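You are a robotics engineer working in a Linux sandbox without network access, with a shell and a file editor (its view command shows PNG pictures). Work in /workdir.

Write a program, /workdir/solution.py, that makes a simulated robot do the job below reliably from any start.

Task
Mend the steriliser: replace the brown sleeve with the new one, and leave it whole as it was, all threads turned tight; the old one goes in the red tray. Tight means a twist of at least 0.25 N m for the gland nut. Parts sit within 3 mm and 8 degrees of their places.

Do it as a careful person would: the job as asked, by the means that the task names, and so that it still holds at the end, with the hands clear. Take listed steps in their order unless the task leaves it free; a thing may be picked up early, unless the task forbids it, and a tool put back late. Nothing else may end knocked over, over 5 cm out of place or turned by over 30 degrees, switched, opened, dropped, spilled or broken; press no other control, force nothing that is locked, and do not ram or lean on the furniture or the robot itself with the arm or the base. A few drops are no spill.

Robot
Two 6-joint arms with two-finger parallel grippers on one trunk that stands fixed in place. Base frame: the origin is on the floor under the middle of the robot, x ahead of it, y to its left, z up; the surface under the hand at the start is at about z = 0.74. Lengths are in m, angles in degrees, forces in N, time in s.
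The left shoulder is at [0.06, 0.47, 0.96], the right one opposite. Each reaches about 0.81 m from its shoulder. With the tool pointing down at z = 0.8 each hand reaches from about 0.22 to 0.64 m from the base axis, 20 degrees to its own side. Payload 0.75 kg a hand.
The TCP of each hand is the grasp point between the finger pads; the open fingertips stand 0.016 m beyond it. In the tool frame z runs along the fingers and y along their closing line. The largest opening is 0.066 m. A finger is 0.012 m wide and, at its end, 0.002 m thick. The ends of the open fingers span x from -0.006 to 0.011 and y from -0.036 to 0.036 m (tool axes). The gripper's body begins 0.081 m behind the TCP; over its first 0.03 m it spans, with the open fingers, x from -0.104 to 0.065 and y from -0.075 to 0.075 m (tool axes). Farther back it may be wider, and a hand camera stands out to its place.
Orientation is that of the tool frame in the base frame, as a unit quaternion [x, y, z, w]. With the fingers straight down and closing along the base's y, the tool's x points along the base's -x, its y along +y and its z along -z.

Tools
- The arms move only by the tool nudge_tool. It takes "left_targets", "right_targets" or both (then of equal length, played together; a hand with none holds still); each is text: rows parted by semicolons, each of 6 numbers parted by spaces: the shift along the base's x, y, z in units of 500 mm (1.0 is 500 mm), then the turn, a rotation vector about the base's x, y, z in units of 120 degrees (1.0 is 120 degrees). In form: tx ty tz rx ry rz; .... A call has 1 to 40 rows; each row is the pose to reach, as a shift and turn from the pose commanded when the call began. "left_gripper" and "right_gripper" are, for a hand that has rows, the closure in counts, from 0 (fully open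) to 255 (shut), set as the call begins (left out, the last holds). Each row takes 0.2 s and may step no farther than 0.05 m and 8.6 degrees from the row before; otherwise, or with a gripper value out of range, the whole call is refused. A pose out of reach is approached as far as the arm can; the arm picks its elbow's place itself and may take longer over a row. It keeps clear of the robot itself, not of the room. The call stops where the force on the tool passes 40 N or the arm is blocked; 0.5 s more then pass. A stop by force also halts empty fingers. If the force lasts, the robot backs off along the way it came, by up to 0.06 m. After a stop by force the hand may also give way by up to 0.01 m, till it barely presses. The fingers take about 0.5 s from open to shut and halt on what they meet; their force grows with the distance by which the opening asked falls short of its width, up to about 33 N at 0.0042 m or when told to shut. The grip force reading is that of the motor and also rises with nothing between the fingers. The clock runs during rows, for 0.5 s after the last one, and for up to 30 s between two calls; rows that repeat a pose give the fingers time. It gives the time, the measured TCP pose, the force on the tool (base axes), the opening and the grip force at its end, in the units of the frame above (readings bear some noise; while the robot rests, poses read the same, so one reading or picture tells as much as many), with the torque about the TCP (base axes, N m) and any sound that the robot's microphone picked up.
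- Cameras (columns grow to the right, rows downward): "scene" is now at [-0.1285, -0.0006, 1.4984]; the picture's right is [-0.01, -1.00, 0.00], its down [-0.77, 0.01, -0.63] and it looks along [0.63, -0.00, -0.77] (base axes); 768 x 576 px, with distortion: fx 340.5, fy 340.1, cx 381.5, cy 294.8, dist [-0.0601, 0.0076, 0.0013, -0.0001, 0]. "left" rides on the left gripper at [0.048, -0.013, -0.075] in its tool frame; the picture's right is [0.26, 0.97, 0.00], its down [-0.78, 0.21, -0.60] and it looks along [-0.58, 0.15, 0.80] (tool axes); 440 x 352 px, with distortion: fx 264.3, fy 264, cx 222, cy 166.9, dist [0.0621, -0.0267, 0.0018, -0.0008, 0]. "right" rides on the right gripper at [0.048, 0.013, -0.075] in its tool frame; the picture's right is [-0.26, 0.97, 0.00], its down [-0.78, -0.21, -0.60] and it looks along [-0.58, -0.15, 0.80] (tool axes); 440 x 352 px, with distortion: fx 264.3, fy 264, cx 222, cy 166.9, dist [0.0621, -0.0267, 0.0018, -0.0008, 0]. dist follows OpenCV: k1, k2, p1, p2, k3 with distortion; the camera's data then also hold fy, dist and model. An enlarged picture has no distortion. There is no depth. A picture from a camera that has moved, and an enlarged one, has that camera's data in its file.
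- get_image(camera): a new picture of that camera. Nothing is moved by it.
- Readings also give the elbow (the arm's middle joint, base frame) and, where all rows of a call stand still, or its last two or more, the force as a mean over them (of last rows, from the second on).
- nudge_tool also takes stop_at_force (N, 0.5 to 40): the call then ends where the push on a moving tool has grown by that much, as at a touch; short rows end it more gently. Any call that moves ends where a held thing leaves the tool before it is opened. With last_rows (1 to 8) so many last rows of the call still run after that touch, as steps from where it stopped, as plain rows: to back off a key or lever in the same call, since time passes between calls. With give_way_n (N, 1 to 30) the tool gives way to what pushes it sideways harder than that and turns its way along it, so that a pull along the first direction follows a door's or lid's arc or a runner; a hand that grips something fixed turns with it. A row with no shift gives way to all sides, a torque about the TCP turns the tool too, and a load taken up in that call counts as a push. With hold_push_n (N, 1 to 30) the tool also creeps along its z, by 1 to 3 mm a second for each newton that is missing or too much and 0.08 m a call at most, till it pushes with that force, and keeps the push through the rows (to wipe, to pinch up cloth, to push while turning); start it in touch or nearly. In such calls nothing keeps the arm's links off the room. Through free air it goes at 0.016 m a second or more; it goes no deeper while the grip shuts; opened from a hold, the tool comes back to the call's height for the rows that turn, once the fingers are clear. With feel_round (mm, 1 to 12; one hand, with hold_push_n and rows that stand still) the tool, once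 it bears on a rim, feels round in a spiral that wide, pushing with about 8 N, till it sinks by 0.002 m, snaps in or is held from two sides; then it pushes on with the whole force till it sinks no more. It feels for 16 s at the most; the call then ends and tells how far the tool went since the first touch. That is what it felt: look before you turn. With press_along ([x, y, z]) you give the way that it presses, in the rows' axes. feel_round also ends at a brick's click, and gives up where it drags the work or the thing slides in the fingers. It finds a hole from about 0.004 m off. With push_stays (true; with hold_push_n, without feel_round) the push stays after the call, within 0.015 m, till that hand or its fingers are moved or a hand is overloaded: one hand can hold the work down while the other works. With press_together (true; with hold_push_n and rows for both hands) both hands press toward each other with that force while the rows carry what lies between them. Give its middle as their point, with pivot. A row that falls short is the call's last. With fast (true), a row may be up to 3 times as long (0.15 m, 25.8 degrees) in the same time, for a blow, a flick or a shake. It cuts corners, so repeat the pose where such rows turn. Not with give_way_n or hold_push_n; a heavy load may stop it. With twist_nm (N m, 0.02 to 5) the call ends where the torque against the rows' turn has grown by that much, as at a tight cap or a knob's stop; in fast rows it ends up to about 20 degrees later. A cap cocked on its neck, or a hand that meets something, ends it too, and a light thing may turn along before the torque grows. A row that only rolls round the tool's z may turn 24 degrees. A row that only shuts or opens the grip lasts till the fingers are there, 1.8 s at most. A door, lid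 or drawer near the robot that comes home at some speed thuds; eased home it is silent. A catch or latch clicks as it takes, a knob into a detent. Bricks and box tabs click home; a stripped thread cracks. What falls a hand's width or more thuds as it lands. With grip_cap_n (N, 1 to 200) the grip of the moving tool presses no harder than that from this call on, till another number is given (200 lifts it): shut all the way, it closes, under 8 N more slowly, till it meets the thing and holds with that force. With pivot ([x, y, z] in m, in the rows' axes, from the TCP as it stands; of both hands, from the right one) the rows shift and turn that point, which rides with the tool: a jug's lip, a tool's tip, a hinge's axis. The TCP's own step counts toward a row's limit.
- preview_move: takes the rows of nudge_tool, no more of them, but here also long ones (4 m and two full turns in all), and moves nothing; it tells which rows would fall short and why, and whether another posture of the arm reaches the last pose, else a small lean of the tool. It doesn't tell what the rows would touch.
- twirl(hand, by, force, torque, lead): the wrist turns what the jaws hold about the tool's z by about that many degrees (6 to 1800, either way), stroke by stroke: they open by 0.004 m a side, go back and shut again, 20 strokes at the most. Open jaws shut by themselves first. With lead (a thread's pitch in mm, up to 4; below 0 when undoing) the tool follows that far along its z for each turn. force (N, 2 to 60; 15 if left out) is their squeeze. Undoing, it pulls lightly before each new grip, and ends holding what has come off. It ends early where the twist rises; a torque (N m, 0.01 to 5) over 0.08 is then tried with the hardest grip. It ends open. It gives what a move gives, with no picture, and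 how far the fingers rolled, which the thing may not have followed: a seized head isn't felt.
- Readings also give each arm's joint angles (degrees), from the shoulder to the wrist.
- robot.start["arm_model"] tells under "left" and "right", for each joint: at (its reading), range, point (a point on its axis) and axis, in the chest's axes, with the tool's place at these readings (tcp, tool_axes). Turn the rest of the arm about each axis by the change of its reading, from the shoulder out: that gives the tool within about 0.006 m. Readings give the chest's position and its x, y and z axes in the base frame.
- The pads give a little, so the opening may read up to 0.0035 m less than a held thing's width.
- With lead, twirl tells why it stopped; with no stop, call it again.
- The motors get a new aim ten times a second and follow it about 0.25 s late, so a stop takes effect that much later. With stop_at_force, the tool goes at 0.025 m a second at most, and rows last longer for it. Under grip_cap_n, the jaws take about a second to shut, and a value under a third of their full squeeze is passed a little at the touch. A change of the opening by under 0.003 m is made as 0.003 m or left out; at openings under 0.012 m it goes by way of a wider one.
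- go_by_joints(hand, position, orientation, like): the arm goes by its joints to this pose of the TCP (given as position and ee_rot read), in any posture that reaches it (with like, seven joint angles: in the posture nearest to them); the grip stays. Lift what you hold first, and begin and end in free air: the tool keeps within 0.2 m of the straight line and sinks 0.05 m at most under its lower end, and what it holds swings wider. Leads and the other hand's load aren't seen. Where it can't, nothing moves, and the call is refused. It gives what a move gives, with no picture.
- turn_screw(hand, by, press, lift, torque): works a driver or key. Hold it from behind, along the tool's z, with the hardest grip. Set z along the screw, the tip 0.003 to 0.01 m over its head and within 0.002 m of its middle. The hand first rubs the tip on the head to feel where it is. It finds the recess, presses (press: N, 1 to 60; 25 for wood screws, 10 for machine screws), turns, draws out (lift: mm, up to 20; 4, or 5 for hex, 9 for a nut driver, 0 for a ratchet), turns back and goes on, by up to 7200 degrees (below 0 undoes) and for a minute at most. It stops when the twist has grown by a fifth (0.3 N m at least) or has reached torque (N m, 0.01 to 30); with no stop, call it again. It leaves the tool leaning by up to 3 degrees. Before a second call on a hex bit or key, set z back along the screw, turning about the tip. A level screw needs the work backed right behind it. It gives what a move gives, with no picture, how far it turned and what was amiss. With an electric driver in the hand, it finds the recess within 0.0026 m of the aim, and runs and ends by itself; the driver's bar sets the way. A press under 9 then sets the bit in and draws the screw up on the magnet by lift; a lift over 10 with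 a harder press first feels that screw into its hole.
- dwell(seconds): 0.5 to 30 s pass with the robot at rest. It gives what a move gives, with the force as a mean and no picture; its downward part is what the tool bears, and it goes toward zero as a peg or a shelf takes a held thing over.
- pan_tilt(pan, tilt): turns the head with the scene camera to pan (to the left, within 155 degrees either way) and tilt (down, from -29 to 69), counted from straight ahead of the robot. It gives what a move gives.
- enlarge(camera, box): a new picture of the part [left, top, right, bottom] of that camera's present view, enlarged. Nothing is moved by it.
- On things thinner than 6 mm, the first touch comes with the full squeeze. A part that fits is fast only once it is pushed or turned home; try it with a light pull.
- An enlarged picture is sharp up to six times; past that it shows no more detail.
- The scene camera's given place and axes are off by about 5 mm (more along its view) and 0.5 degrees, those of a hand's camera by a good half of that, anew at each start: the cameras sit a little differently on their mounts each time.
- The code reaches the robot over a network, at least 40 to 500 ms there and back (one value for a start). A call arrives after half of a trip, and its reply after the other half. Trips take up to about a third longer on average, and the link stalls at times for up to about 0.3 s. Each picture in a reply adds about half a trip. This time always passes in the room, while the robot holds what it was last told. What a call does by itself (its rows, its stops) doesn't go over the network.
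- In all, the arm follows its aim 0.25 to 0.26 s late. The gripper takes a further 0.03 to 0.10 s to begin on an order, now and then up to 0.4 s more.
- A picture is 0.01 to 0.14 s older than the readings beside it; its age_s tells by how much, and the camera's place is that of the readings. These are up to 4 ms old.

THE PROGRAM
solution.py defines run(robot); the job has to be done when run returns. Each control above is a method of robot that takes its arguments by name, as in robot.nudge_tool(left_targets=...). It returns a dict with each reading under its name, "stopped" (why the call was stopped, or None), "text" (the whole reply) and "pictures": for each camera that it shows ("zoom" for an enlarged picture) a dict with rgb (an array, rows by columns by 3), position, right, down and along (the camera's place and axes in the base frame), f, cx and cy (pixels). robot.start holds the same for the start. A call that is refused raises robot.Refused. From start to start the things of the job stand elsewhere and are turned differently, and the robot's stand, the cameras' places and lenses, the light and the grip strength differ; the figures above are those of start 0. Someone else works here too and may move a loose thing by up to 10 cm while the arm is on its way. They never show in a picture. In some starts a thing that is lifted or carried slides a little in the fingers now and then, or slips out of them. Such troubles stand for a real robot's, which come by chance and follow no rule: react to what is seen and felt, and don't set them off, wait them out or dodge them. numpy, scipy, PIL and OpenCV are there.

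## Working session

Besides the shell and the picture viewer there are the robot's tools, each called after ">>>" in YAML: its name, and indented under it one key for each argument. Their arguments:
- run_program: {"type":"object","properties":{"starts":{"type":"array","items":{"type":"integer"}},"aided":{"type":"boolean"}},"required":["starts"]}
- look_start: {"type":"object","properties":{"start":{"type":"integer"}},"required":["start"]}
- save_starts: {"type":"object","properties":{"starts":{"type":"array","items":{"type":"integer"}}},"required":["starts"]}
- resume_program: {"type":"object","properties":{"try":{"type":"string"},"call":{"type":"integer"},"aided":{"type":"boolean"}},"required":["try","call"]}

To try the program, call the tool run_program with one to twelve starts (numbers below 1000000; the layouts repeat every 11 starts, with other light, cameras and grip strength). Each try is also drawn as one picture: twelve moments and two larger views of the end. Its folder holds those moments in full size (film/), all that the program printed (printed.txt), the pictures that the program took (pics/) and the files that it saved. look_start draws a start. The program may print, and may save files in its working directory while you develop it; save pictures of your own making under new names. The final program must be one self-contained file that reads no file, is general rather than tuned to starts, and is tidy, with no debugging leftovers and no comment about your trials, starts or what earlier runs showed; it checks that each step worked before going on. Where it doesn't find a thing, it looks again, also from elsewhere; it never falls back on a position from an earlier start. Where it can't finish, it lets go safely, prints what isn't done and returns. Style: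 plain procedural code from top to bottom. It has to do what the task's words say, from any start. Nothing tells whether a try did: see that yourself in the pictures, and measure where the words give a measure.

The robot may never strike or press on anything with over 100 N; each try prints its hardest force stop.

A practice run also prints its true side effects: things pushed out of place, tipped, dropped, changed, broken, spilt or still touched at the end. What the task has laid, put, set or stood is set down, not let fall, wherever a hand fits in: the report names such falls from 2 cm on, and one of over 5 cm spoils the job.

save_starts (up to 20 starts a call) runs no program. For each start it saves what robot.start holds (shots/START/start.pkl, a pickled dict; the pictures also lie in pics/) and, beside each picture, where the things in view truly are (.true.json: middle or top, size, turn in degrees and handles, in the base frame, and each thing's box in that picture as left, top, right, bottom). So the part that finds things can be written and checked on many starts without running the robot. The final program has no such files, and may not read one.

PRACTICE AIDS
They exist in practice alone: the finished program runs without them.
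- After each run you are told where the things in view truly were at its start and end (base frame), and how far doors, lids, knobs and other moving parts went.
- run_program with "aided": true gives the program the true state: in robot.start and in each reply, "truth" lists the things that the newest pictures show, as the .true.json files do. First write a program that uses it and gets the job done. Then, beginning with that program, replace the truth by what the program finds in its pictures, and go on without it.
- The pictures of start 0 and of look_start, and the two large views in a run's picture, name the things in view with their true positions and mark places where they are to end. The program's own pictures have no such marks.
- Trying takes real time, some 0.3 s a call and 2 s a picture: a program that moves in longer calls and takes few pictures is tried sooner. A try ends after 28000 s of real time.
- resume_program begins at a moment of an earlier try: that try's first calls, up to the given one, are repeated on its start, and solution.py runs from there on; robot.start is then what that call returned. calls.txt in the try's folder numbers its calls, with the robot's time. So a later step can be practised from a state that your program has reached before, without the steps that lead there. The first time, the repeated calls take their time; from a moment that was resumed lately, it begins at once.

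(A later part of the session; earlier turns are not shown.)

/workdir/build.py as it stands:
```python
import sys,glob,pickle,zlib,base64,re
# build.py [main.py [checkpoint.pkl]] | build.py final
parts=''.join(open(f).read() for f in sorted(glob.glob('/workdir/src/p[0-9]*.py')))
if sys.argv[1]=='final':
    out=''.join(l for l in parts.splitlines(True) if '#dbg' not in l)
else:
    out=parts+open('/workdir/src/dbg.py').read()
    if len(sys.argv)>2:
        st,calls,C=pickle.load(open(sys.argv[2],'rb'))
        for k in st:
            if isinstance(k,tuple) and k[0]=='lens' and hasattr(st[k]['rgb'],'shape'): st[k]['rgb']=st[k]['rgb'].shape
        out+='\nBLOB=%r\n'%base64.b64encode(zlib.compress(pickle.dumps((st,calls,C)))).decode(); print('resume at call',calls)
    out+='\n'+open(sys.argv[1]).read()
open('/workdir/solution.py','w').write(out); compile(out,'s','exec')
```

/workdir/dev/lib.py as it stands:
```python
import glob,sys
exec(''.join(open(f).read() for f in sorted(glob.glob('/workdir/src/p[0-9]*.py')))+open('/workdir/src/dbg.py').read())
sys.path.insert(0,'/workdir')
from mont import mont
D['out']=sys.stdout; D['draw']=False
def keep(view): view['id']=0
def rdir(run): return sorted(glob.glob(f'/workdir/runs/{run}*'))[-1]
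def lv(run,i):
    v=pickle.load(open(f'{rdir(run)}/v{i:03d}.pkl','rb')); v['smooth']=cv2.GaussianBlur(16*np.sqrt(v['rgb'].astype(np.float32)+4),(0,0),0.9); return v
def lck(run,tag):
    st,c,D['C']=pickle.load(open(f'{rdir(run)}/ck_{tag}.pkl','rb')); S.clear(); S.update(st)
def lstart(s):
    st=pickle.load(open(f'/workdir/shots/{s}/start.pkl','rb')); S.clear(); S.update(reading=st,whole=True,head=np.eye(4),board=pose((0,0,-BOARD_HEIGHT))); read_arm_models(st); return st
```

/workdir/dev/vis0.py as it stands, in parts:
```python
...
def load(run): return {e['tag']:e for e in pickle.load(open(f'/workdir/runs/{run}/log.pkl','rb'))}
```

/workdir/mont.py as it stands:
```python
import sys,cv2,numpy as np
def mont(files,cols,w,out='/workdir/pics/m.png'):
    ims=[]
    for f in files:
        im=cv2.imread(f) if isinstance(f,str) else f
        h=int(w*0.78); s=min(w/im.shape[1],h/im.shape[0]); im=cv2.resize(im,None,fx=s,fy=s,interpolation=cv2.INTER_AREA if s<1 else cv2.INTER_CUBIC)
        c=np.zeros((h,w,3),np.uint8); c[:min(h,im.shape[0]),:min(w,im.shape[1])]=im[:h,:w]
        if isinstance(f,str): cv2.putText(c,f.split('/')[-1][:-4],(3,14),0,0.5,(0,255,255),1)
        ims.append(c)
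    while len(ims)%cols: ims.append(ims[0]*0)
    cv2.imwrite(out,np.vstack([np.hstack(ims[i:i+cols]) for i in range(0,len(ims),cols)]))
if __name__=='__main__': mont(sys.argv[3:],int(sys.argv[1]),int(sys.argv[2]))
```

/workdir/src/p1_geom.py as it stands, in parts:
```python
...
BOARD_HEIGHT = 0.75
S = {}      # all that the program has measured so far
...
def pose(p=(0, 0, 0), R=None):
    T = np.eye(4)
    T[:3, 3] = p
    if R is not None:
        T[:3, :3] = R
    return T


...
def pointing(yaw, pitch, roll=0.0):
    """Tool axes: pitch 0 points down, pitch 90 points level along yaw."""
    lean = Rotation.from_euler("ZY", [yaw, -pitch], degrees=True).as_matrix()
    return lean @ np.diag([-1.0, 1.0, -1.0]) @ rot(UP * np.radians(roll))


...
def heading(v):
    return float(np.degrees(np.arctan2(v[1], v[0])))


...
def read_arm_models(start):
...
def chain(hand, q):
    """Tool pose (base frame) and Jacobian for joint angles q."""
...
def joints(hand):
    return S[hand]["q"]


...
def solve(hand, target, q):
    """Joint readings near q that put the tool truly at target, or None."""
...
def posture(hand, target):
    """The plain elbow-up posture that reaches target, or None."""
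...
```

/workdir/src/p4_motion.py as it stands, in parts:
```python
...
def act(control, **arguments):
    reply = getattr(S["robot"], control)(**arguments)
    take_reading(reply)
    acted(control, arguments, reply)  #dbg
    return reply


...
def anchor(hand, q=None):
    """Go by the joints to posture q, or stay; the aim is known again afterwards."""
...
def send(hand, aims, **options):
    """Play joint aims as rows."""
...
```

```bash
cd /workdir; r=$(ls -d runs/* | tail -1); cat $r/out.txt | cut -c1-170;  r=$(ls -d runs/* | tail -2 | head -1); cat $r/out.txt | cut -c1-34
```

```text
posture [43.31 21.98 71.11 -0.   86.95 -0.  ]
settle left [ 0.87 -1.58  4.1 ] [ 0.13 -1.53  0.17] [[0.38, -1.4, -0.52, -1.38, -0.77, 0.61], [0.78, 0.4, 0.48, -0.88, -0.27, 1.01]]
settle left [-0.72  1.41  1.4 ] [ 0.04  0.11 -0.3 ] [[0.38, -1.65, -0.52, -1.34, -0.54, 0.58], [0.7, 0.4, 0.48, -0.88, -0.27, 0.66]]
settle left [-0.09  0.77  1.3 ] [-0.15 -0.06  0.06] [[0.29, -1.91, -0.52, -1.34, -0.54, 0.54], [0.7, 0.4, 0.64, -0.82, -0.31, 0.66]]
settle left [0.05 0.3  1.1 ] [ 0.02 -0.25 -0.09] [[0.34, -2.1, -0.52, -1.34, -0.6, 0.53], [0.7, 0.4, 0.71, -1.01, -0.31, 0.66]]
settle left [ 0.56 -0.69 -1.9 ] [0.08 0.21 0.06] [[0.34, -1.72, -0.52, -1.26, -0.54, 0.53], [0.67, 0.4, 0.49, -1.01, -0.31, 0.66]]
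-- 12.8
settle left [0.31 0.14 0.46] [-0.04 -0.11 -0.09] [[0.33, -1.78, -0.07, -1.3, -0.67, 0.42], [0.67, 0.42, 0.49, -1.08, -0.54, 0.62]]
settle left [-0.51 -0.38  0.16] [-0.1   0.04 -0.09] [[0.33, -1.84, -0.07, -1.19, -0.71, 0.36], [0.67, 0.42, 0.49, -1.08, -0.54, 0.62]]
settle left [-0.57  0.67  0.06] [0.13 0.32 0.17] [[0.33, -1.78, -0.07, -1.19, -0.49, 0.45], [0.6, 0.42, 0.39, -0.95, -0.41, 0.62]]
settle left [-0.52  0.35 -0.04] [0.04 0.11 0.06] [[0.32, -1.78, 0.01, -1.19, -0.49, 0.45], [0.6, 0.37, 0.39, -0.91, -0.33, 0.67]]
settle left [ 0.18 -0.47 -0.34] [-0.11  0.04  0.06] [[0.32, -1.71, 0.01, -1.19, -0.49, 0.45], [0.6, 0.37, 0.35, -0.8, -0.4, 0.71]]
-- 23.5
settle left [ 0.62 -0.82 -0.61] [-0.19 -0.17 -0.09] [[0.32, -1.71, -0.08, -1.17, -0.79, 0.43], [0.61, 0.48, 0.41, -1.02, -0.36, 0.51]]
settle left [0.32 0.02 0.29] [ 0.06 -0.15  0.27] [[0.32, -1.71, -0.08, -1.17, -0.81, 0.6], [0.61, 0.47, 0.37, -1.02, -0.36, 0.68]]
-- 27.6
settle left [ 0.46 -0.58  1.43] [-0.19 -0.17 -0.09] [[0.32, -1.77, -0.26, -1.15, -0.81, 0.56], [0.61, 0.47, 0.37, -1.02, -0.37, 0.64]]
settle left [-0.83  0.39 -0.58] [ 0.12  0.31 -0.09] [[0.32, -1.7, -0.25, -1.15, -0.81, 0.44], [0.61, 0.47, 0.37, -1.02, -0.37, 0.64]]
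settle left [-0.6  -0.33 -0.47] [ 0.04  0.1  -0.09] [[0.32, -1.7, -0.25, -1.15, -0.81, 0.42], [0.61, 0.51, 0.37, -0.98, -0.33, 0.64]]
settle left [ 0.54 -0.04 -0.17] [-0.04 -0.11  0.17] [[0.32, -1.7, -0.25, -1.15, -0.81, 0.42], [0.59, 0.52, 0.37, -1.02, -0.47, 0.64]]
settle left [-0.67 -0.24 -0.07] [ 0.    0.   -0.19] [[0.32, -1.7, -0.25, -1.15, -0.85, 0.42], [0.59, 0.52, 0.37, -1.02, -0.47, 0.52]]
-- 38.7
settle left [-0.11  0.15 -0.31] [0.   0.   0.17] [[0.32, -1.66, -0.25, -1.15, -0.64, 0.48], [0.62, 0.49, 0.4, -1.02, -0.47, 0.56]]
posture [42.82 11.21 80.63 -0.04 48.19  0.02]
settle left [0.9  0.28 1.9 ] [-0.09 -0.33  0.71] [[0.54, -1.88, -0.17, -2.11, -0.8, 1.63], [0.83, 0.26, 0.48, -1.98, -0.63, 1.71]]
settle left [0.12 1.55 0.3 ] [-0.02  0.11  0.28] [[0.54, -2.01, -0.17, -2.14, -0.7, 1.63], [0.69, 0.26, 0.57, -1.98, -0.62, 1.89]]
settle left [ 0.41  0.92 -0.3 ] [ 0.17 -0.01 -0.03] [[0.49, -1.96, -0.17, -2.21, -0.7, 1.63], [0.69, 0.26, 0.51, -1.98, -0.5, 1.8]]
settle left [-0.77 -0.56 -0.8 ] [-0.15  0.28  0.09] [[0.44, -1.96, -0.16, -2.0, -0.7, 1.67], [0.69, 0.33, 0.51, -1.92, -0.48, 1.8]]
settle left [-0.51 -0.02  0.3 ] [0.03 0.04 0.04] [[0.49, -1.96, -0.16, -2.04, -0.7, 1.67], [0.69, 0.31, 0.51, -1.96, -0.48, 1.93]]
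-- 53.1
settle left [-0.7   0.5  -0.97] [0.09 0.3  0.15] [[0.49, -1.84, -0.12, -2.2, -0.44, 1.67], [0.74, 0.31, 0.41, -1.96, -0.28, 2.32]]
settle left [ 1.05 -1.45  1.13] [-0.3  -0.21 -0.03] [[0.48, -1.84, -0.16, -2.2, -0.55, 1.67], [0.74, 0.29, 0.41, -1.85, -0.47, 2.27]]
settle left [-1.22  1.18 -2.57] [ 0.17  0.26 -0.04] [[0.48, -1.84, 0.22, -2.2, -0.61, 1.53], [0.74, 0.29, 0.41, -1.71, -0.47, 2.27]]
settle left [-0.78  0.88 -1.37] [ 0.13  0.17 -0.03] [[0.44, -1.84, 0.22, -2.2, -0.58, 1.43], [0.74, 0.29, 0.6, -1.62, -0.47, 2.27]]
settle left [ 0.46 -0.04 -0.96] [-0.   -0.05  0.05] [[0.44, -1.84, 0.22, -2.2, -0.68, 1.51], [0.74, 0.29, 0.75, -1.7, -0.6, 2.27]]
-- 63.8
settle left [-0.59  0.94 -2.29] [0.23 0.24 0.09] [[0.44, -1.84, 0.21, -2.29, -0.67, 1.63], [0.74, 0.47, 0.37, -1.79, -0.59, 2.17]]
settle left [0.4  0.38 1.71] [-0.04 -0.04  0.16] [[0.44, -1.84, 0.15, -2.4, -0.67, 1.63], [0.74, 0.39, 0.23, -1.79, -0.38, 2.35]]
settle left [-0.63 -0.64  1.51] [-0.09  0.09 -0.23] [[0.4, -1.88, -0.09, -2.01, -0.67, 1.63], [0.74, 0.39, 0.23, -1.79, -0.1, 1.94]]
settle left [ 2.5  -0.09  1.31] [-0.19 -0.33  0.3 ] [[0.33, -1.89, -0.17, -2.09, -0.67, 1.92], [0.74, 0.39, 0.23, -2.01, -0.38, 2.0]]
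settle left [ 0.33 -0.02  0.21] [ 0.   -0.06  0.06] [[0.35, -1.89, -0.2, -2.21, -0.69, 1.92], [0.74, 0.39, 0.23, -2.01, -0.38, 2.12]]
-- 73.1
settle left [ 0.84 -0.21  1.31] [-0.12 -0.16 -0.11] [[0.35, -1.95, -0.28, -2.08, -0.69, 1.85], [0.67, 0.39, 0.23, -2.0, -0.44, 1.93]]
settle left [-2.2  -0.16 -3.09] [ 0.19  0.22 -0.19] [[0.5, -1.95, 0.17, -2.08, -0.87, 1.81], [0.67, 0.39, 0.25, -1.96, -0.44, 1.93]]
settle left [-1.73  1.33 -2.19] [ 0.14  0.39 -0.2 ] [[0.47, -1.95, 0.17, -2.08, -0.75, 1.33], [0.55, 0.39, 0.55, -1.49, -0.44, 1.93]]
settle left [1.51 0.39 0.02] [ 0.09 -0.32  0.26] [[0.52, -1.96, 0.17, -2.12, -0.76, 1.82], [0.6, 0.39, 0.63, -2.04, -0.68, 1.93]]
settle left [-0.17 -1.32 -0.18] [-0.04 -0.08 -0.22] [[0.52, -1.96, 0.17, -2.08, -0.9, 1.75], [0.69, 0.39, 0.61, -2.0, -0.68, 1.83]]
-- 84.2
settle left [ 0.43  1.64 -0.69] [ 0.35 -0.03  0.18] [[0.56, -1.96, 0.17, -2.41, -0.67, 2.09], [0.73, 0.25, 0.57, -2.33, -0.59, 2.17]]
settle left [0.35 0.13 0.02] [-0.02  0.    0.19] [[0.56, -1.96, 0.15, -2.57, -0.68, 2.09], [0.74, 0.27, 0.57, -2.33, -0.6, 2.44]]
posture [ 46.45   8.9  103.12   0.23 -11.98  -0.26]
settle left [ 17.24 -16.93  13.15] [-7.22 -6.46  0.91] [[0.72, -2.24, 1.29, -3.71, -1.82, 3.23], [0.89, -0.02, 1.72, -3.47, -1.74, 3.59]]
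settle left [ 27.41 -17.44  27.92] [-8.35 -6.14  1.17] [[-0.43, -2.24, 2.44, -4.86, -2.97, 4.38], [-0.26, -0.02, 2.86, -4.62, -2.89, 4.73]]
settle left [ 5.32 -3.56 15.7 ] [-0.27 -0.33  1.04] [[-0.08, -2.46, 1.29, -3.71, -1.82, 3.23], [0.09, -0.24, 1.72, -3.47, -1.74, 3.59]]
settle left [ 7.21 -2.61 10.29] [-0.49 -0.42  0.94] [[-0.08, -2.22, 0.15, -3.71, -1.82, 2.09], [0.04, -0.24, 1.72, -2.33, -0.6, 3.59]]
settle left [ 4.88 -0.55  5.8 ] [-0.17 -0.29  0.83] [[-0.08, -2.22, -1.0, -3.71, -1.82, 0.94], [0.04, -0.1, 1.72, -1.18, 0.12, 3.59]]
-- 104.3
settle left [ 3.3  -2.93  9.14] [-0.63 -0.42  0.31] [[-0.08, -2.33, -1.18, -3.1, -1.82, -0.68], [0.08, -0.13, 0.57, 0.5, 0.28, 2.92]]
settle left [-0.53  3.21 -4.97] [0.73 0.49 0.34] [[-0.08, -2.2, -0.95, -2.53, -1.82, -1.25], [0.05, -0.13, 0.57, 1.07, 0.78, 2.35]]
settle left [ 1.03 -2.31  4.74] [-0.34 -0.1   0.12] [[-0.0, -2.2, -0.95, -1.98, -1.82, -1.69], [0.08, -0.14, -0.16, 1.62, 1.19, 1.91]]
settle left [ 0.84 -1.36  0.86] [-0.19 -0.32 -0.27] [[-0.02, -2.2, -1.02, -1.98, -1.82, -0.55], [0.06, -0.14, -0.16, 0.47, 0.83, 1.91]]
settle left [ 0.14  2.68 -2.66] [0.34 0.39 0.48] [[-0.09, -2.2, -0.86, -0.84, -1.5, -0.55], [0.06, -0.13, -0.16, 0.47, 0.83, 0.76]]
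-- 117.0
settle left [-0.91  2.85 -4.48] [0.58 0.56 0.32] [[-0.05, -2.2, -0.86, 0.16, -1.01, -0.97], [0.06, -0.03, 0.09, 1.05, 0.72, -0.14]]
settle left [ 0.79 -2.55  3.62] [-0.4  -0.58 -0.27] [[0.02, -2.2, -0.86, 0.16, -1.01, -0.65], [0.1, -0.09, -0.09, 0.53, 0.27, -0.14]]
settle left [-0.32  0.96 -1.07] [0.29 0.16 0.08] [[0.02, -2.2, -0.88, 0.49, -0.68, -0.65], [0.12, -0.09, -0.09, 0.57, 0.27, -0.56]]
settle left [ 0.09 -0.95  1.03] [-0.32 -0.02 -0.04] [[0.02, -2.2, -0.88, 0.31, -0.68, -0.37], [0.12, -0.09, -0.09, 0.39, 0.07, -0.29]]
settle left [-1.03  1.   -1.57] [ 0.32  0.24 -0.07] [[0.01, -2.2, -0.88, 0.06, -0.33, -0.37], [0.12, -0.09, -0.09, 0.39, 0.07, -0.12]]
-- 128.1
settle left [0.65 0.87 1.45] [-0.04 -0.05  0.18] [[-0.05, -2.35, -0.93, 0.59, -0.33, -0.71], [0.12, -0.09, -0.02, 0.67, 0.01, -0.63]]
settle left [-0.29 -0.64 -0.46] [-0.25  0.13 -0.01] [[-0.08, -2.3, -0.84, 0.38, -0.33, -0.39], [0.12, -0.09, -0.02, 0.46, -0.21, -0.31]]
settle left [0.28 0.05 0.44] [-0.09  0.06  0.11] [[-0.11, -2.3, -0.84, 0.52, -0.29, -0.46], [0.12, -0.1, -0.08, 0.6, -0.21, -0.38]]
-- 134.0
settle left [-0.4   0.33 -0.87] [-0.02  0.03  0.03] [[-0.1, -2.3, -0.84, 0.59, -0.47, -0.51], [0.12, -0.12, 0.12, 0.67, -0.21, -0.43]]
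settle left [ 0.26 -0.42  0.13] [-0.08 -0.11  0.01] [[-0.1, -2.3, -0.84, 0.59, -0.67, -0.71], [0.12, -0.12, 0.14, 0.86, -0.21, -0.43]]
settle left [ 0.46  0.35 -0.07] [ 0.1  -0.11  0.15] [[-0.1, -2.3, -0.84, 0.59, -0.67, -1.6], [0.17, -0.1, 0.14, 1.68, -0.21, -0.43]]
settle left [-0.59 -0.55 -0.18] [ 0.02  0.03 -0.44] [[-0.1, -2.3, -0.84, 0.52, -0.67, -0.49], [0.06, -0.1, 0.14, 0.6, -0.21, -0.41]]
settle left [-0.62 -0.26 -0.68] [ 0.19 -0.04 -0.3 ] [[-0.08, -2.3, -0.84, -0.4, -0.67, -0.49], [0.06, -0.1, 0.14, 0.6, -0.16, 0.27]]
posture [43.26 22.01 71.04  0.   8
settle left [ 2.37 -2.35  4.  ] [-
settle left [-1.44  2.75 -2.5 ] [0
settle left [-1.62  0.1  -0.8 ] [ 
settle left [-1.29  1.16 -0.6 ] [ 
settle left [ 0.38 -0.29  1.2 ] [0
-- 12.7
settle left [-1.41 -0.24  0.97] [0
settle left [-0.72 -0.85 -0.23] [ 
settle left [0.71 1.43 0.36] [-0.0
settle left [0.69 0.74 0.86] [-0. 
settle left [-0.96  0.79 -0.34] [0
-- 22.6
settle left [-2.01  0.05 -2.7 ] [ 
settle left [0.67 0.42 1.49] [0.04
settle left [-0.39 -1.12  0.1 ] [-
settle left [-0.3   0.75 -0.3 ] [0
settle left [ 0.49 -0.11  0.39] [-
-- 33.4
settle left [-0.05  0.25 -0.87] [-
settle left [-0.11  1.18  1.03] [0
settle left [ 1.17  0.5  -1.67] [ 
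settle left [ 0.31 -0.43 -0.97] [0
settle left [ 0.31 -0.43 -0.87] [ 
-- 44.0
settle left [ 0.62 -0.78 -0.6 ] [-
settle left [ 1.05 -0.97  0.5 ] [-
settle left [-0.73  0.46  0.89] [ 
settle left [-0.3   0.47 -0.  ] [ 
settle left [-1.07  0.68 -0.01] [0
posture [42.76 11.25 80.55  0.01 4
settle left [1.12 3.16 2.9 ] [ 0.1
settle left [-0.34 -0.71 -2.3 ] [-
settle left [ 2.46 -1.67  0.1 ] [-
settle left [-0.66 -0.13 -1.7 ] [ 
settle left [-0.33  2.53 -1.11] [ 
-- 66.3
settle left [-1.29  2.17 -1.37] [ 
settle left [-0.12 -1.48  0.94] [ 
settle left [ 1.12 -2.77  1.93] [-
settle left [-0.27  1.13 -3.37] [ 
settle left [-0.31  0.17 -0.16] [ 
-- 74.6
settle left [ 2.95 -1.7   0.91] [-
settle left [ 0.1  -0.71  2.02] [-
settle left [-1.22 -0.94 -1.79] [-
settle left [0.83 0.34 0.12] [ 0.0
settle left [-1.91  0.81 -1.09] [ 
-- 85.2
settle left [-1.4   0.05  1.72] [-
settle left [-0.36 -0.66 -0.18] [-
settle left [ 1.1   0.18 -1.58] [ 
settle left [ 0.48 -0.4   1.12] [-
settle left [-1.19  1.63  0.01] [ 
-- 96.2
settle left [ 2.   -0.62  0.11] [-
settle left [ 0.15  0.17 -0.49] [ 
posture [ 46.39   8.91 103.06  -0.
settle left [ 14.89 -13.55   6.59]
settle left [ 7.06  4.59 10.4 ] [-
settle left [-0.61  0.22 -0.5 ] [0
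settle left [1.98 0.09 1.7 ] [-0.0
settle left [ 0.11  1.71 -1.1 ] [0
-- 114.8
settle left [ 1.67 -0.3   2.25] [-
settle left [ 1.04 -1.69  2.14] [-
settle left [ 1.17  1.44 -0.45] [ 
settle left [-1.02  0.37 -1.05] [ 
settle left [-0.26 -0.54  0.05] [-
-- 125.7
settle left [ 0.35  1.33 -2.56] [0
settle left [ 0.1  -1.54  1.03] [-
settle left [-0.66  2.59 -0.37] [0
settle left [-1.25 -0.17 -0.47] [0
settle left [-0.57  0.14 -2.66] [ 
-- 136.4
settle left [-0.28  0.77  0.75] [ 
settle left [ 1.25  0.58 -1.56] [0
settle left [-0.46 -1.23 -1.26] [-
settle left [-1.35  0.08 -0.75] [0
settle left [ 1.32 -0.58  1.34] [-
-- 147.6
settle left [ 1.51 -0.22 -1.27] [-
settle left [-0.89 -0.13  1.83] [-
settle left [ 0.32 -0.3   1.83] [-
settle left [ 1.01  0.76 -0.17] [-
settle left [-0.39 -0.45 -0.37] [ 
```

```bash
cd /workdir; cat > dev/m8.py <<'EOF'
def run(robot):
    S.clear(); S.update(robot=robot, whole=True, head=np.eye(4), board=pose((0, 0, -BOARD_HEIGHT)))
    read_arm_models(robot.start); h='left'; A=S[h]; log=[]
    global acted
    acted=lambda *a:None
    p=(.46,.10,1.08)
    T=S['board']@pose(p,pointing(heading(np.array(p)-(.06,.47,0)),40)); q=posture(h,T)
    anchor(h,q)
    def note(tag): log.append((tag,S['reading']['time'],np.degrees(A['aim']-q),np.degrees(joints(h)-q),S['reading'][h+'_ft_force'],S['reading'][h+'_joint angles']))
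    note('a')
    f=np.radians([.25,1.0,.45,.25,.25,.25])*np.array([1,-1,-1,1,1,1])
    for a in np.r_[np.arange(0,2.6,.15),np.arange(2.55,-2.2,-.15),np.arange(-2.1,0,.15)]:
        send(h,[q+f*a]); note('s')
    for a,n in ((5,1),(-5,1),(5,4),(6,1),(0,4)):
        send(h,[q+f*a]*n); note('j')
        for i in range(5): act('dwell',seconds=0.5); note('d')
    pickle.dump(log,open('log.pkl','wb'))
EOF
python3 build.py dev/m8.py
```

```text
(no output)
```

>>> run_program:
  starts: [0]
  aided: true

```text
start 0: the program ran to its end; ended at 93 s after 96 calls; force stops 0; side effects: none; picture: runs/014_start0/film.png
truly, at the start (base frame, m): new sleeve middle [0.421, 0.11, 0.823], turned -56.0 degrees; gland nut middle [0.436, -0.04, 0.9], turned -90.0 degrees; lamp cover middle [0.436, -0.04, 0.921], turned -90.0 degrees; scrap top [0.406, -0.235, 0.754], turned -90.0 degrees; lamp chamber middle [0.436, -0.04, 0.822], turned -90.0 degrees; red tray middle [0.406, -0.235, 0.765], turned -90.0 degrees; beige work board middle [0.391, -0.04, 0.775], turned -90.0 degrees; blue water sample middle [0.396, -0.395, 0.754], turned -178.0 degrees; steriliser leaflet middle [0.696, -0.099, 0.873], turned -86.0 degrees
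truly, at the end (base frame, m): new sleeve middle [0.421, 0.11, 0.823], turned -56.0 degrees; gland nut middle [0.436, -0.04, 0.9], turned -90.0 degrees; lamp cover middle [0.436, -0.04, 0.921], turned -90.0 degrees; scrap top [0.406, -0.235, 0.754], turned -90.0 degrees; lamp chamber middle [0.436, -0.04, 0.822], turned -90.0 degrees; red tray middle [0.406, -0.235, 0.765], turned -90.0 degrees; beige work board middle [0.391, -0.04, 0.775], turned -90.0 degrees; steriliser leaflet middle [0.696, -0.099, 0.873], turned -86.0 degrees; blue water sample middle [0.396, -0.395, 0.754], turned -178.0 degrees
```

```bash
cd /workdir; python3 -c "import matplotlib" ; cat > dev/plot.py <<'EOF'
import numpy as np,cv2
def panels(series,cols,w=500,h=330,out='/workdir/pics/m.png'):
    ims=[]
    for title,curves in series:
        im=np.full((h,w,3),255,np.uint8); X=np.concatenate([c[0] for c in curves]); Y=np.concatenate([c[1] for c in curves])
        x0,x1,y0,y1=X.min(),X.max(),Y.min(),Y.max()
        for (x,y),col in zip(curves,[(200,0,0),(0,0,220),(0,150,0),(0,0,0)]*3):
            P=np.c_[20+(np.array(x)-x0)/(x1-x0+1e-9)*(w-40),h-20-(np.array(y)-y0)/(y1-y0+1e-9)*(h-50)].astype(int)
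            cv2.polylines(im,[P],False,col,1,cv2.LINE_AA)
            for p in P: cv2.circle(im,tuple(p),2,col,-1)
        cv2.putText(im,'%s x %.2f..%.2f y %.2f..%.2f'%(title,x0,x1,y0,y1),(5,15),0,.5,(0,0,0),1); cv2.rectangle(im,(0,0),(w-1,h-1),(0,0,0)); ims.append(im)
    while len(ims)%cols: ims.append(ims[0]*0)
    cv2.imwrite(out,np.vstack([np.hstack(ims[i:i+cols]) for i in range(0,len(ims),cols)]))
EOF
python3 - <<'EOF'
import pickle,glob,numpy as np,sys
sys.path.insert(0,'/workdir/dev'); from plot import panels
L=pickle.load(open(sorted(glob.glob('/workdir/runs/*/log.pkl'))[-1],'rb'))
s=[l for l in L if l[0] in 'as']; A=np.array([l[2] for l in s]); Q=np.array([l[3] for l in s])
panels([('q%d'%j,[(A[:,j],Q[:,j])]) for j in range(6)],3)
np.set_printoptions(suppress=True,precision=2)
for l in L:
    if l[0] in 'jd': print(l[0],l[1],l[2]-l[3])
EOF
```

```text
j 58.3 [ 0.15 -2.15 -1.12  0.14  0.4   0.14]
d 59.4 [ 0.17 -2.18 -0.94 -0.    0.28  0.21]
d 60.5 [ 0.14 -2.06 -1.    0.07  0.33  0.15]
d 61.7 [ 0.14 -2.12 -0.81  0.08  0.2   0.15]
d 62.8 [ 0.1  -2.07 -0.79  0.14  0.27  0.13]
d 64.0 [ 0.09 -2.06 -0.71  0.15  0.18  0.12]
j 65.3 [-0.18 -0.01  0.36 -0.18 -0.87 -0.16]
d 66.4 [-0.16 -0.17  0.38 -0.09 -0.9  -0.23]
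d 67.5 [-0.14 -0.15  0.29 -0.1  -0.82 -0.2 ]
d 68.7 [-0.14 -0.21  0.3  -0.15 -0.88 -0.17]
d 69.8 [-0.13 -0.21  0.23 -0.16 -0.81 -0.16]
d 71.1 [-0.12 -0.24  0.18 -0.16 -0.73 -0.15]
j 73.0 [ 0.16 -2.14 -0.67  0.05 -0.3   0.13]
d 74.1 [ 0.14 -2.14 -0.58  0.06 -0.39  0.11]
d 75.3 [ 0.17 -2.16 -0.46  0.04 -0.48  0.14]
d 76.4 [ 0.18 -2.07 -0.56 -0.06 -0.3   0.23]
d 77.5 [ 0.15 -2.06 -0.5  -0.04 -0.37  0.19]
d 78.7 [ 0.12 -2.02 -0.52  0.04 -0.29  0.14]
j 79.5 [ 0.   -2.24 -0.81  0.2  -0.13 -0.1 ]
d 80.7 [ 0.02 -2.22 -0.67  0.13 -0.26  0.08]
d 81.8 [-0.02 -2.12 -0.72  0.21 -0.21  0.02]
d 82.9 [-0.05 -2.09 -0.64  0.21 -0.16 -0.11]
d 84.1 [-0.06 -2.1  -0.58  0.23 -0.22 -0.14]
d 85.2 [-0.1  -2.03 -0.63  0.29 -0.1  -0.15]
j 86.9 [-0.15 -0.3  -0.15 -0.05 -0.2  -0.18]
d 88.0 [-0.14 -0.29 -0.25 -0.05 -0.11 -0.17]
d 89.1 [-0.13 -0.31 -0.33 -0.06 -0.01 -0.15]
d 90.3 [-0.13 -0.32 -0.41 -0.06  0.07 -0.15]
d 91.4 [-0.19 -0.31 -0.42  0.12  0.04 -0.28]
d 92.5 [-0.16 -0.36 -0.38  0.04 -0.05 -0.22]Traceback (most recent call last):
  File "<string>", line 1, in <module>
    import matplotlib
ModuleNotFoundError: No module named 'matplotlib'
```

View /workdir/pics/m.png

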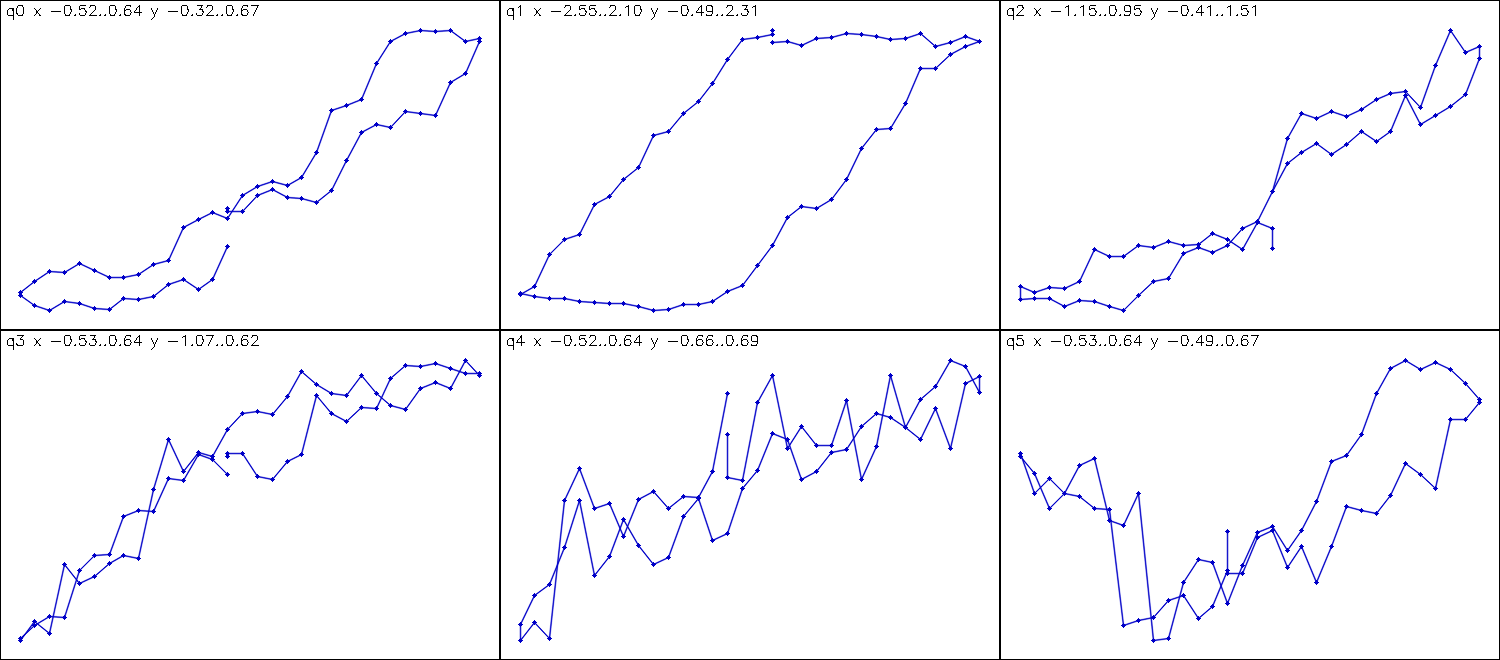

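```bash
cd /workdir; python3 - <<'EOF'
import pickle,glob,numpy as np,sys
sys.path.insert(0,'/workdir/dev'); from plot import panels
L=pickle.load(open(sorted(glob.glob('/workdir/runs/*/log.pkl'))[-1],'rb'))
s=[l for l in L if l[0] in 'as']; A=np.array([l[2] for l in s]); Q=np.array([l[3] for l in s]); R=np.array([l[5] for l in s])[:,[0,1,3,4,5,6]]
print(R[0]); R=R-R[0]+Q[0]
panels([('q%d'%j,[(A[:,j],Q[:,j]),(A[:,j],R[:,j])]) for j in range(6)],3)
EOF
```

```text
[42.8 13.5 80.6  0.  48.6 -0.1]
```

View /workdir/pics/m.png

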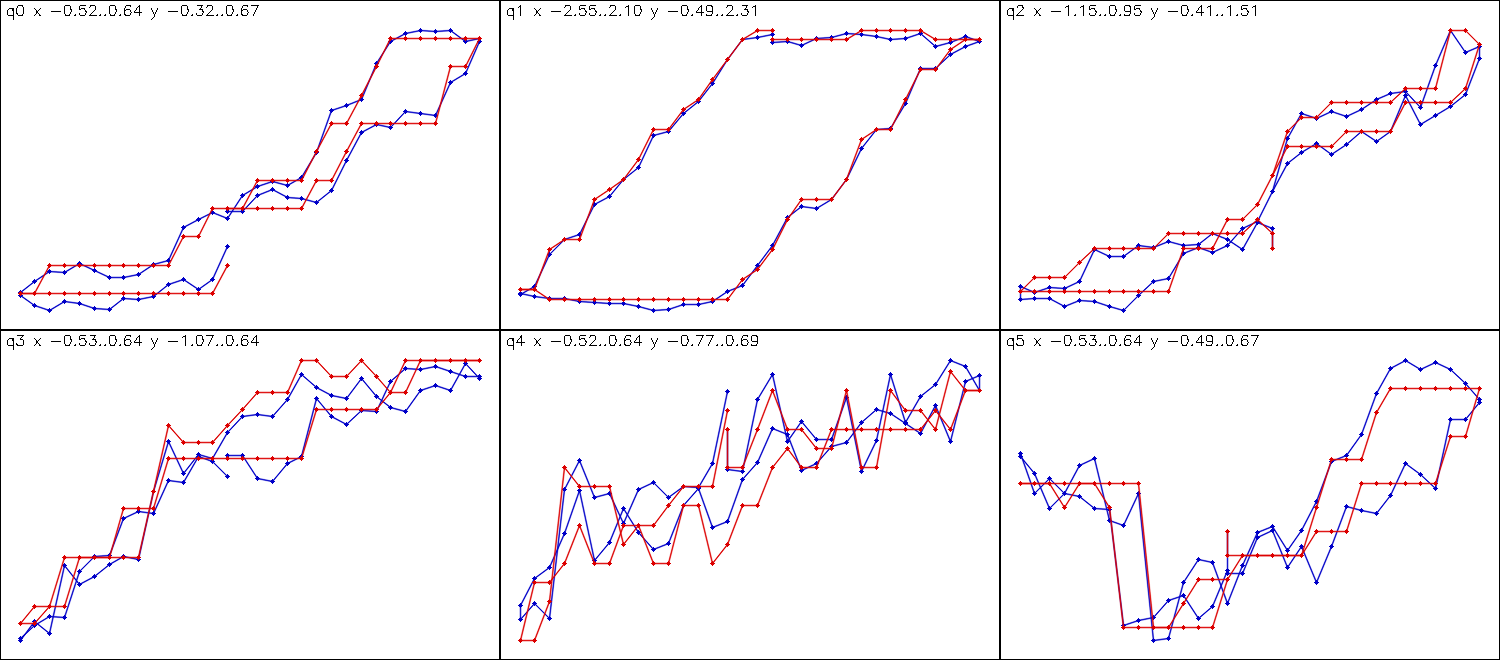

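```bash
cd /workdir; cat > dev/t8.py <<'EOF'
exec(open('/workdir/dev/lib.py').read())
sys.path.insert(0,'/workdir/dev'); from plot import panels
lstart(0); h='left'
L=pickle.load(open(sorted(glob.glob('/workdir/runs/014*/log.pkl'))[-1],'rb'))
s=[l for l in L if l[0] in 'as']; A=np.array([l[2] for l in s]); Q=np.array([l[3] for l in s])
p=(.46,.10,1.08); T=S['board']@pose(p,pointing(heading(np.array(p)-(.06,.47,0)),40)); q=posture(h,T)
def ik(P): return np.degrees(solve(h,S['board']@P,q)-q)
def play(X,w,x0):
    out=[];x=x0.copy()
    for a in X: x=np.clip(x,a-w,a+w); out.append(x)
    return np.array(out)
w=np.array([.1,1.0,.2,.05,.05,.1])
res=[]
for dp in (1e-5,5e-4,1e-3,2e-3):
  for kind in ('quat','euler','rotvec'):
    for dq in (1e-5,.001,.002,.005,.01,.02) if kind!='euler' else (.1,.2,.5,1,.573):
        X=[]
        for a in A:
            P=chain(h,q+np.radians(a))[0]; R=Rotation.from_matrix(P[:3,:3])
            R={'quat':lambda:Rotation.from_quat(np.round(R.as_quat()/dq)*dq),'euler':lambda:Rotation.from_euler('xyz',np.round(R.as_euler('xyz',degrees=True)/dq)*dq,degrees=True),'rotvec':lambda:Rotation.from_rotvec(np.round(R.as_rotvec()/dq)*dq)}[kind]()
            X.append(ik(pose(np.round(P[:3,3]/dp)*dp,R.as_matrix())))
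        X=np.array(X); Y=play(X,w,X[0]); e=(Y-Q).std(0)
        res.append((e[2:].mean(),dp,kind,dq,e,Y))
res.sort(key=lambda r:r[0])
for r in res[:8]+res[-1:]: print(r[:5])
Y=res[0][5]; panels([('q%d'%j,[(A[:,j],Q[:,j]),(A[:,j],Y[:,j]-(Y-Q)[:,j].mean())]) for j in range(6)],3)
EOF
python3 dev/t8.py
```

```text
(np.float64(0.2120546327000949), 0.001, 'rotvec', 0.002, array([0.09, 0.28, 0.14, 0.22, 0.18, 0.31]))
(np.float64(0.21311792042221045), 0.001, 'quat', 0.001, array([0.08, 0.29, 0.15, 0.21, 0.19, 0.3 ]))
(np.float64(0.21918441423113585), 0.001, 'rotvec', 0.001, array([0.08, 0.29, 0.15, 0.22, 0.2 , 0.31]))
(np.float64(0.22053306048270124), 0.001, 'euler', 0.1, array([0.09, 0.29, 0.15, 0.23, 0.19, 0.32]))
(np.float64(0.22065381291721675), 1e-05, 'quat', 0.001, array([0.07, 0.29, 0.17, 0.22, 0.2 , 0.3 ]))
(np.float64(0.2221938286839092), 0.001, 'quat', 1e-05, array([0.09, 0.29, 0.15, 0.23, 0.2 , 0.31]))
(np.float64(0.22226115719608858), 0.001, 'rotvec', 1e-05, array([0.09, 0.29, 0.15, 0.23, 0.2 , 0.31]))
(np.float64(0.22237311673620086), 1e-05, 'rotvec', 0.001, array([0.08, 0.3 , 0.17, 0.22, 0.2 , 0.3 ]))
(np.float64(1.006014403719433), 0.002, 'quat', 0.02, array([0.33, 0.35, 0.74, 1.17, 1.12, 1.  ]))
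```

```bash
cd /workdir; cat > dev/t9.py <<'EOF'
exec(open('/workdir/dev/lib.py').read())
sys.path.insert(0,'/workdir/dev'); from plot import panels
lstart(0); h='left'
L=pickle.load(open(sorted(glob.glob('/workdir/runs/014*/log.pkl'))[-1],'rb'))
s=[l for l in L if l[0] in 'as']; A=np.array([l[2] for l in s]); Q=np.array([l[3] for l in s]); R=np.array([l[5] for l in s])[:,[0,1,3,4,5,6]]
p=(.46,.10,1.08); T=S['board']@pose(p,pointing(heading(np.array(p)-(.06,.47,0)),40)); q=posture(h,T)
R=R-np.degrees(q); n=np.arange(len(A))
panels([('q%d'%j,[(n,A[:,j]),(n,R[:,j])]) for j in range(6)],3)
print(np.degrees(q))
for a,r,l in zip(A,R,s): print(a,r,l[4])
EOF
python3 dev/t9.py | head -30; cat runs/014_start0/calls.txt | head -5
```

```text
[42.76 11.25 80.55  0.01 48.24 -0.05]
[0. 0. 0. 0. 0. 0.] [ 0.04  2.25  0.05 -0.01  0.36 -0.05] [4.8, -4.0, 1.8]
[0. 0. 0. 0. 0. 0.] [ 0.04  2.25  0.15 -0.01  0.16 -0.15] [4.2, -4.4, 1.3]
[ 0.04 -0.15 -0.07  0.04  0.04  0.04] [ 0.04  2.25  0.25 -0.01  0.16 -0.15] [2.4, -2.2, 0.0]
[ 0.08 -0.3  -0.14  0.07  0.08  0.07] [ 0.04  2.15  0.15 -0.01  0.36 -0.15] [2.0, -1.8, -0.9]
[ 0.11 -0.45 -0.2   0.11  0.11  0.11] [ 0.04  1.95  0.15 -0.01  0.56 -0.15] [0.6, -0.5, -1.5]
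[ 0.15 -0.6  -0.27  0.15  0.15  0.15] [ 0.04  1.75  0.15 -0.01  0.36 -0.15] [2.6, -2.5, -0.2]
[ 0.19 -0.75 -0.34  0.19  0.19  0.19] [ 0.04  1.55  0.15 -0.01  0.36 -0.15] [2.2, -1.7, -0.9]
[ 0.22 -0.9  -0.41  0.22  0.22  0.22] [ 0.14  1.45  0.15  0.29  0.26 -0.05] [3.2, -2.8, 0.3]
[ 0.26 -1.05 -0.47  0.26  0.26  0.26] [ 0.14  1.25  0.15  0.29  0.26 -0.05] [3.1, -2.2, -0.6]
[ 0.3  -1.2  -0.54  0.3   0.3   0.3 ] [ 0.24  1.25  0.05  0.29  0.56 -0.05] [-0.5, 0.8, -2.3]
[ 0.34 -1.35 -0.61  0.34  0.34  0.34] [0.34 0.95 0.05 0.29 0.16 0.15] [3.8, -2.3, -0.9]
[ 0.38 -1.5  -0.67  0.38  0.38  0.38] [0.34 0.75 0.05 0.29 0.16 0.15] [2.1, -1.9, -0.5]
[ 0.41 -1.65 -0.74  0.41  0.41  0.41] [0.34 0.65 0.05 0.39 0.56 0.15] [2.1, -1.4, -0.4]
[ 0.45 -1.8  -0.81  0.45  0.45  0.45] [0.34 0.55 0.05 0.59 0.46 0.15] [0.4, -0.8, -2.5]
[ 0.49 -1.95 -0.88  0.49  0.49  0.49] [ 0.34  0.15 -0.05  0.59  0.46  0.15] [2.5, -3.0, -0.1]
[ 0.52 -2.1  -0.95  0.53  0.52  0.53] [ 0.34  0.15 -0.15  0.59  0.36  0.15] [1.9, -2.0, -0.6]
[ 0.56 -2.25 -1.01  0.56  0.56  0.56] [ 0.54  0.05 -0.15  0.59  0.66  0.35] [1.4, -0.8, -2.5]
[ 0.6  -2.4  -1.08  0.6   0.6   0.6 ] [ 0.54 -0.35 -0.15  0.59  0.56  0.35] [2.4, -1.5, 0.6]
[ 0.64 -2.55 -1.15  0.64  0.64  0.64] [ 0.64 -0.35 -0.25  0.59  0.56  0.55] [0.9, -0.5, -2.5]
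[ 0.64 -2.55 -1.15  0.64  0.64  0.64] [ 0.64 -0.35 -0.25  0.59  0.56  0.55] [1.3, -0.5, -2.4]
[ 0.6  -2.4  -1.08  0.6   0.6   0.6 ] [ 0.64 -0.35 -0.25  0.59  0.56  0.55] [1.8, -1.4, -0.3]
[ 0.56 -2.25 -1.01  0.56  0.56  0.56] [ 0.64 -0.45 -0.25  0.59  0.36  0.55] [3.4, -2.1, 1.9]
[ 0.52 -2.1  -0.95  0.53  0.52  0.53] [ 0.64 -0.45 -0.25  0.59  0.46  0.55] [0.4, -1.1, -1.7]
[ 0.49 -1.95 -0.88  0.49  0.49  0.49] [ 0.64 -0.45 -0.25  0.59  0.36  0.55] [2.7, -4.2, 1.8]
[ 0.45 -1.8  -0.81  0.45  0.45  0.45] [ 0.64 -0.45 -0.25  0.39  0.36  0.55] [-0.1, 0.3, -1.3]
[ 0.41 -1.65 -0.74  0.41  0.41  0.41] [ 0.64 -0.45 -0.25  0.39  0.36  0.55] [1.0, -1.6, 1.5]
[ 0.38 -1.5  -0.67  0.38  0.38  0.38] [ 0.54 -0.45 -0.25  0.49  0.36  0.45] [-0.2, -1.5, 0.3]
[ 0.34 -1.35 -0.61  0.34  0.34  0.34] [ 0.44 -0.45 -0.25  0.59  0.36  0.25] [0.9, -3.1, 2.2]
[ 0.3  -1.2  -0.54  0.3   0.3   0.3 ] [ 0.34 -0.45 -0.25  0.49  0.36  0.25] [-1.1, -0.4, 0.4]
1 1.8 s go_by_joints
2 2.6 s nudge_tool
3 3.5 s nudge_tool
4 4.3 s nudge_tool
5 5.2 s nudge_tool
```

View /workdir/pics/m.png

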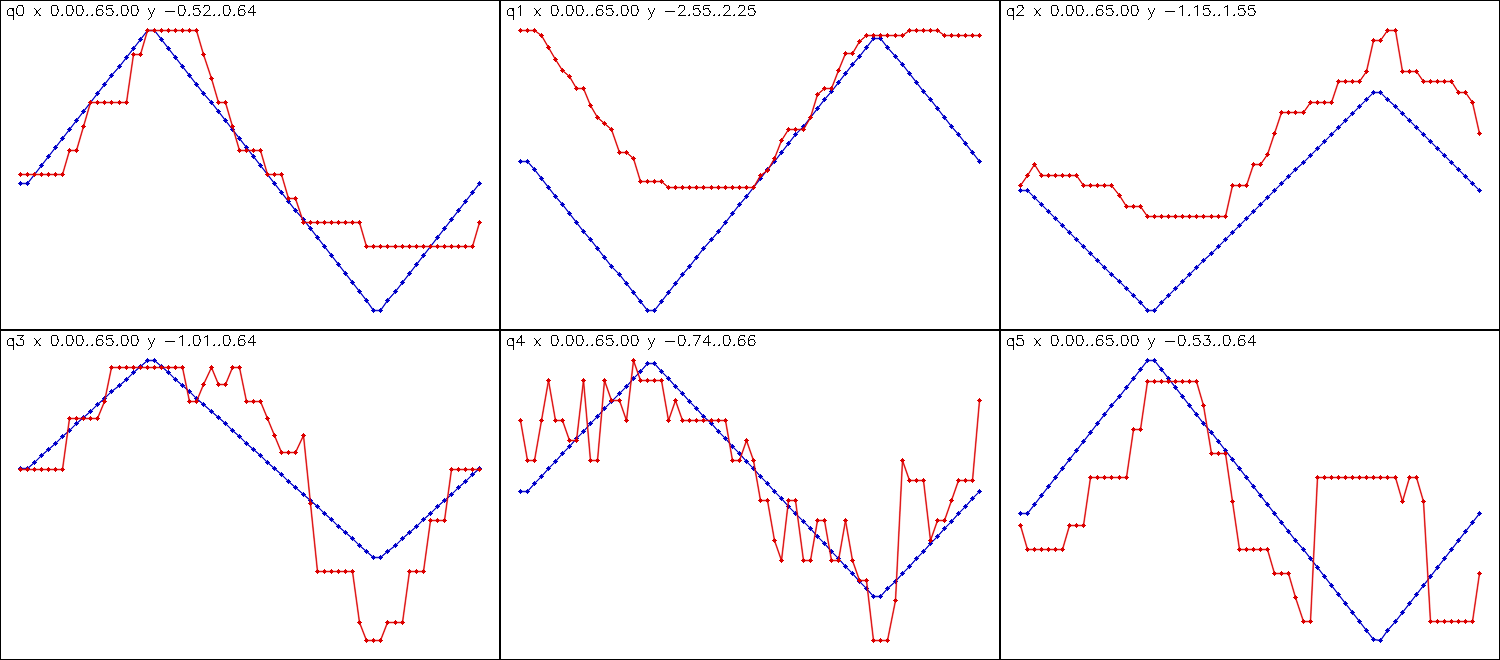

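```bash
cd /workdir; cat > dev/m9.py <<'EOF'
def run(robot):
    S.clear(); S.update(robot=robot, whole=True, head=np.eye(4), board=pose((0, 0, -BOARD_HEIGHT)))
    read_arm_models(robot.start); h='left'; A=S[h]; log=[]
    global acted
    acted=lambda *a:None
    p=(.46,.10,1.08)
    T=S['board']@pose(p,pointing(heading(np.array(p)-(.06,.47,0)),40)); q=posture(h,T)
    anchor(h,q)
    def note(tag): log.append((tag,S['reading']['time'],np.degrees(A['aim']-q),np.degrees(joints(h)-q),S['reading'][h+'_ft_force'],S['reading'][h+'_joint angles'],S[h]['read']))
    for j in (5,4,0):
        for a in np.r_[np.arange(0,2.4,.1),np.arange(2.4,-.1,-.2)]:
            send(h,[q+np.radians(a)*np.eye(6)[j]]); note(j)
    pickle.dump(log,open('log.pkl','wb'))
EOF
python3 build.py dev/m9.py
```

```text
(no output)
```

>>> run_program:
  starts: [0]
  aided: true

```text
start 0: the program ran to its end; ended at 97 s after 112 calls; force stops 0; side effects: none; picture: runs/015_start0/film.png
truly, at the start (base frame, m): new sleeve middle [0.421, 0.11, 0.823], turned -56.0 degrees; gland nut middle [0.436, -0.04, 0.9], turned -90.0 degrees; lamp cover middle [0.436, -0.04, 0.921], turned -90.0 degrees; scrap top [0.406, -0.235, 0.754], turned -90.0 degrees; lamp chamber middle [0.436, -0.04, 0.822], turned -90.0 degrees; red tray middle [0.406, -0.235, 0.765], turned -90.0 degrees; beige work board middle [0.391, -0.04, 0.775], turned -90.0 degrees; blue water sample middle [0.396, -0.395, 0.754], turned -178.0 degrees; steriliser leaflet middle [0.696, -0.099, 0.873], turned -86.0 degrees
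truly, at the end (base frame, m): new sleeve middle [0.421, 0.11, 0.823], turned -56.0 degrees; gland nut middle [0.436, -0.04, 0.9], turned -90.0 degrees; lamp cover middle [0.436, -0.04, 0.921], turned -90.0 degrees; scrap top [0.406, -0.235, 0.754], turned -90.0 degrees; lamp chamber middle [0.436, -0.04, 0.822], turned -90.0 degrees; red tray middle [0.406, -0.235, 0.765], turned -90.0 degrees; beige work board middle [0.391, -0.04, 0.775], turned -90.0 degrees; steriliser leaflet middle [0.696, -0.099, 0.873], turned -86.0 degrees; blue water sample middle [0.396, -0.395, 0.754], turned -178.0 degrees
```

```bash
cd /workdir; sed -i 's/runs\/014/runs\/015/; s/s=\[l for l in L if l\[0\] in .as.\]/s=L/; $d' dev/t9.py; python3 dev/t9.py
```

```text
[42.76 11.25 80.55  0.01 48.24 -0.05]
```

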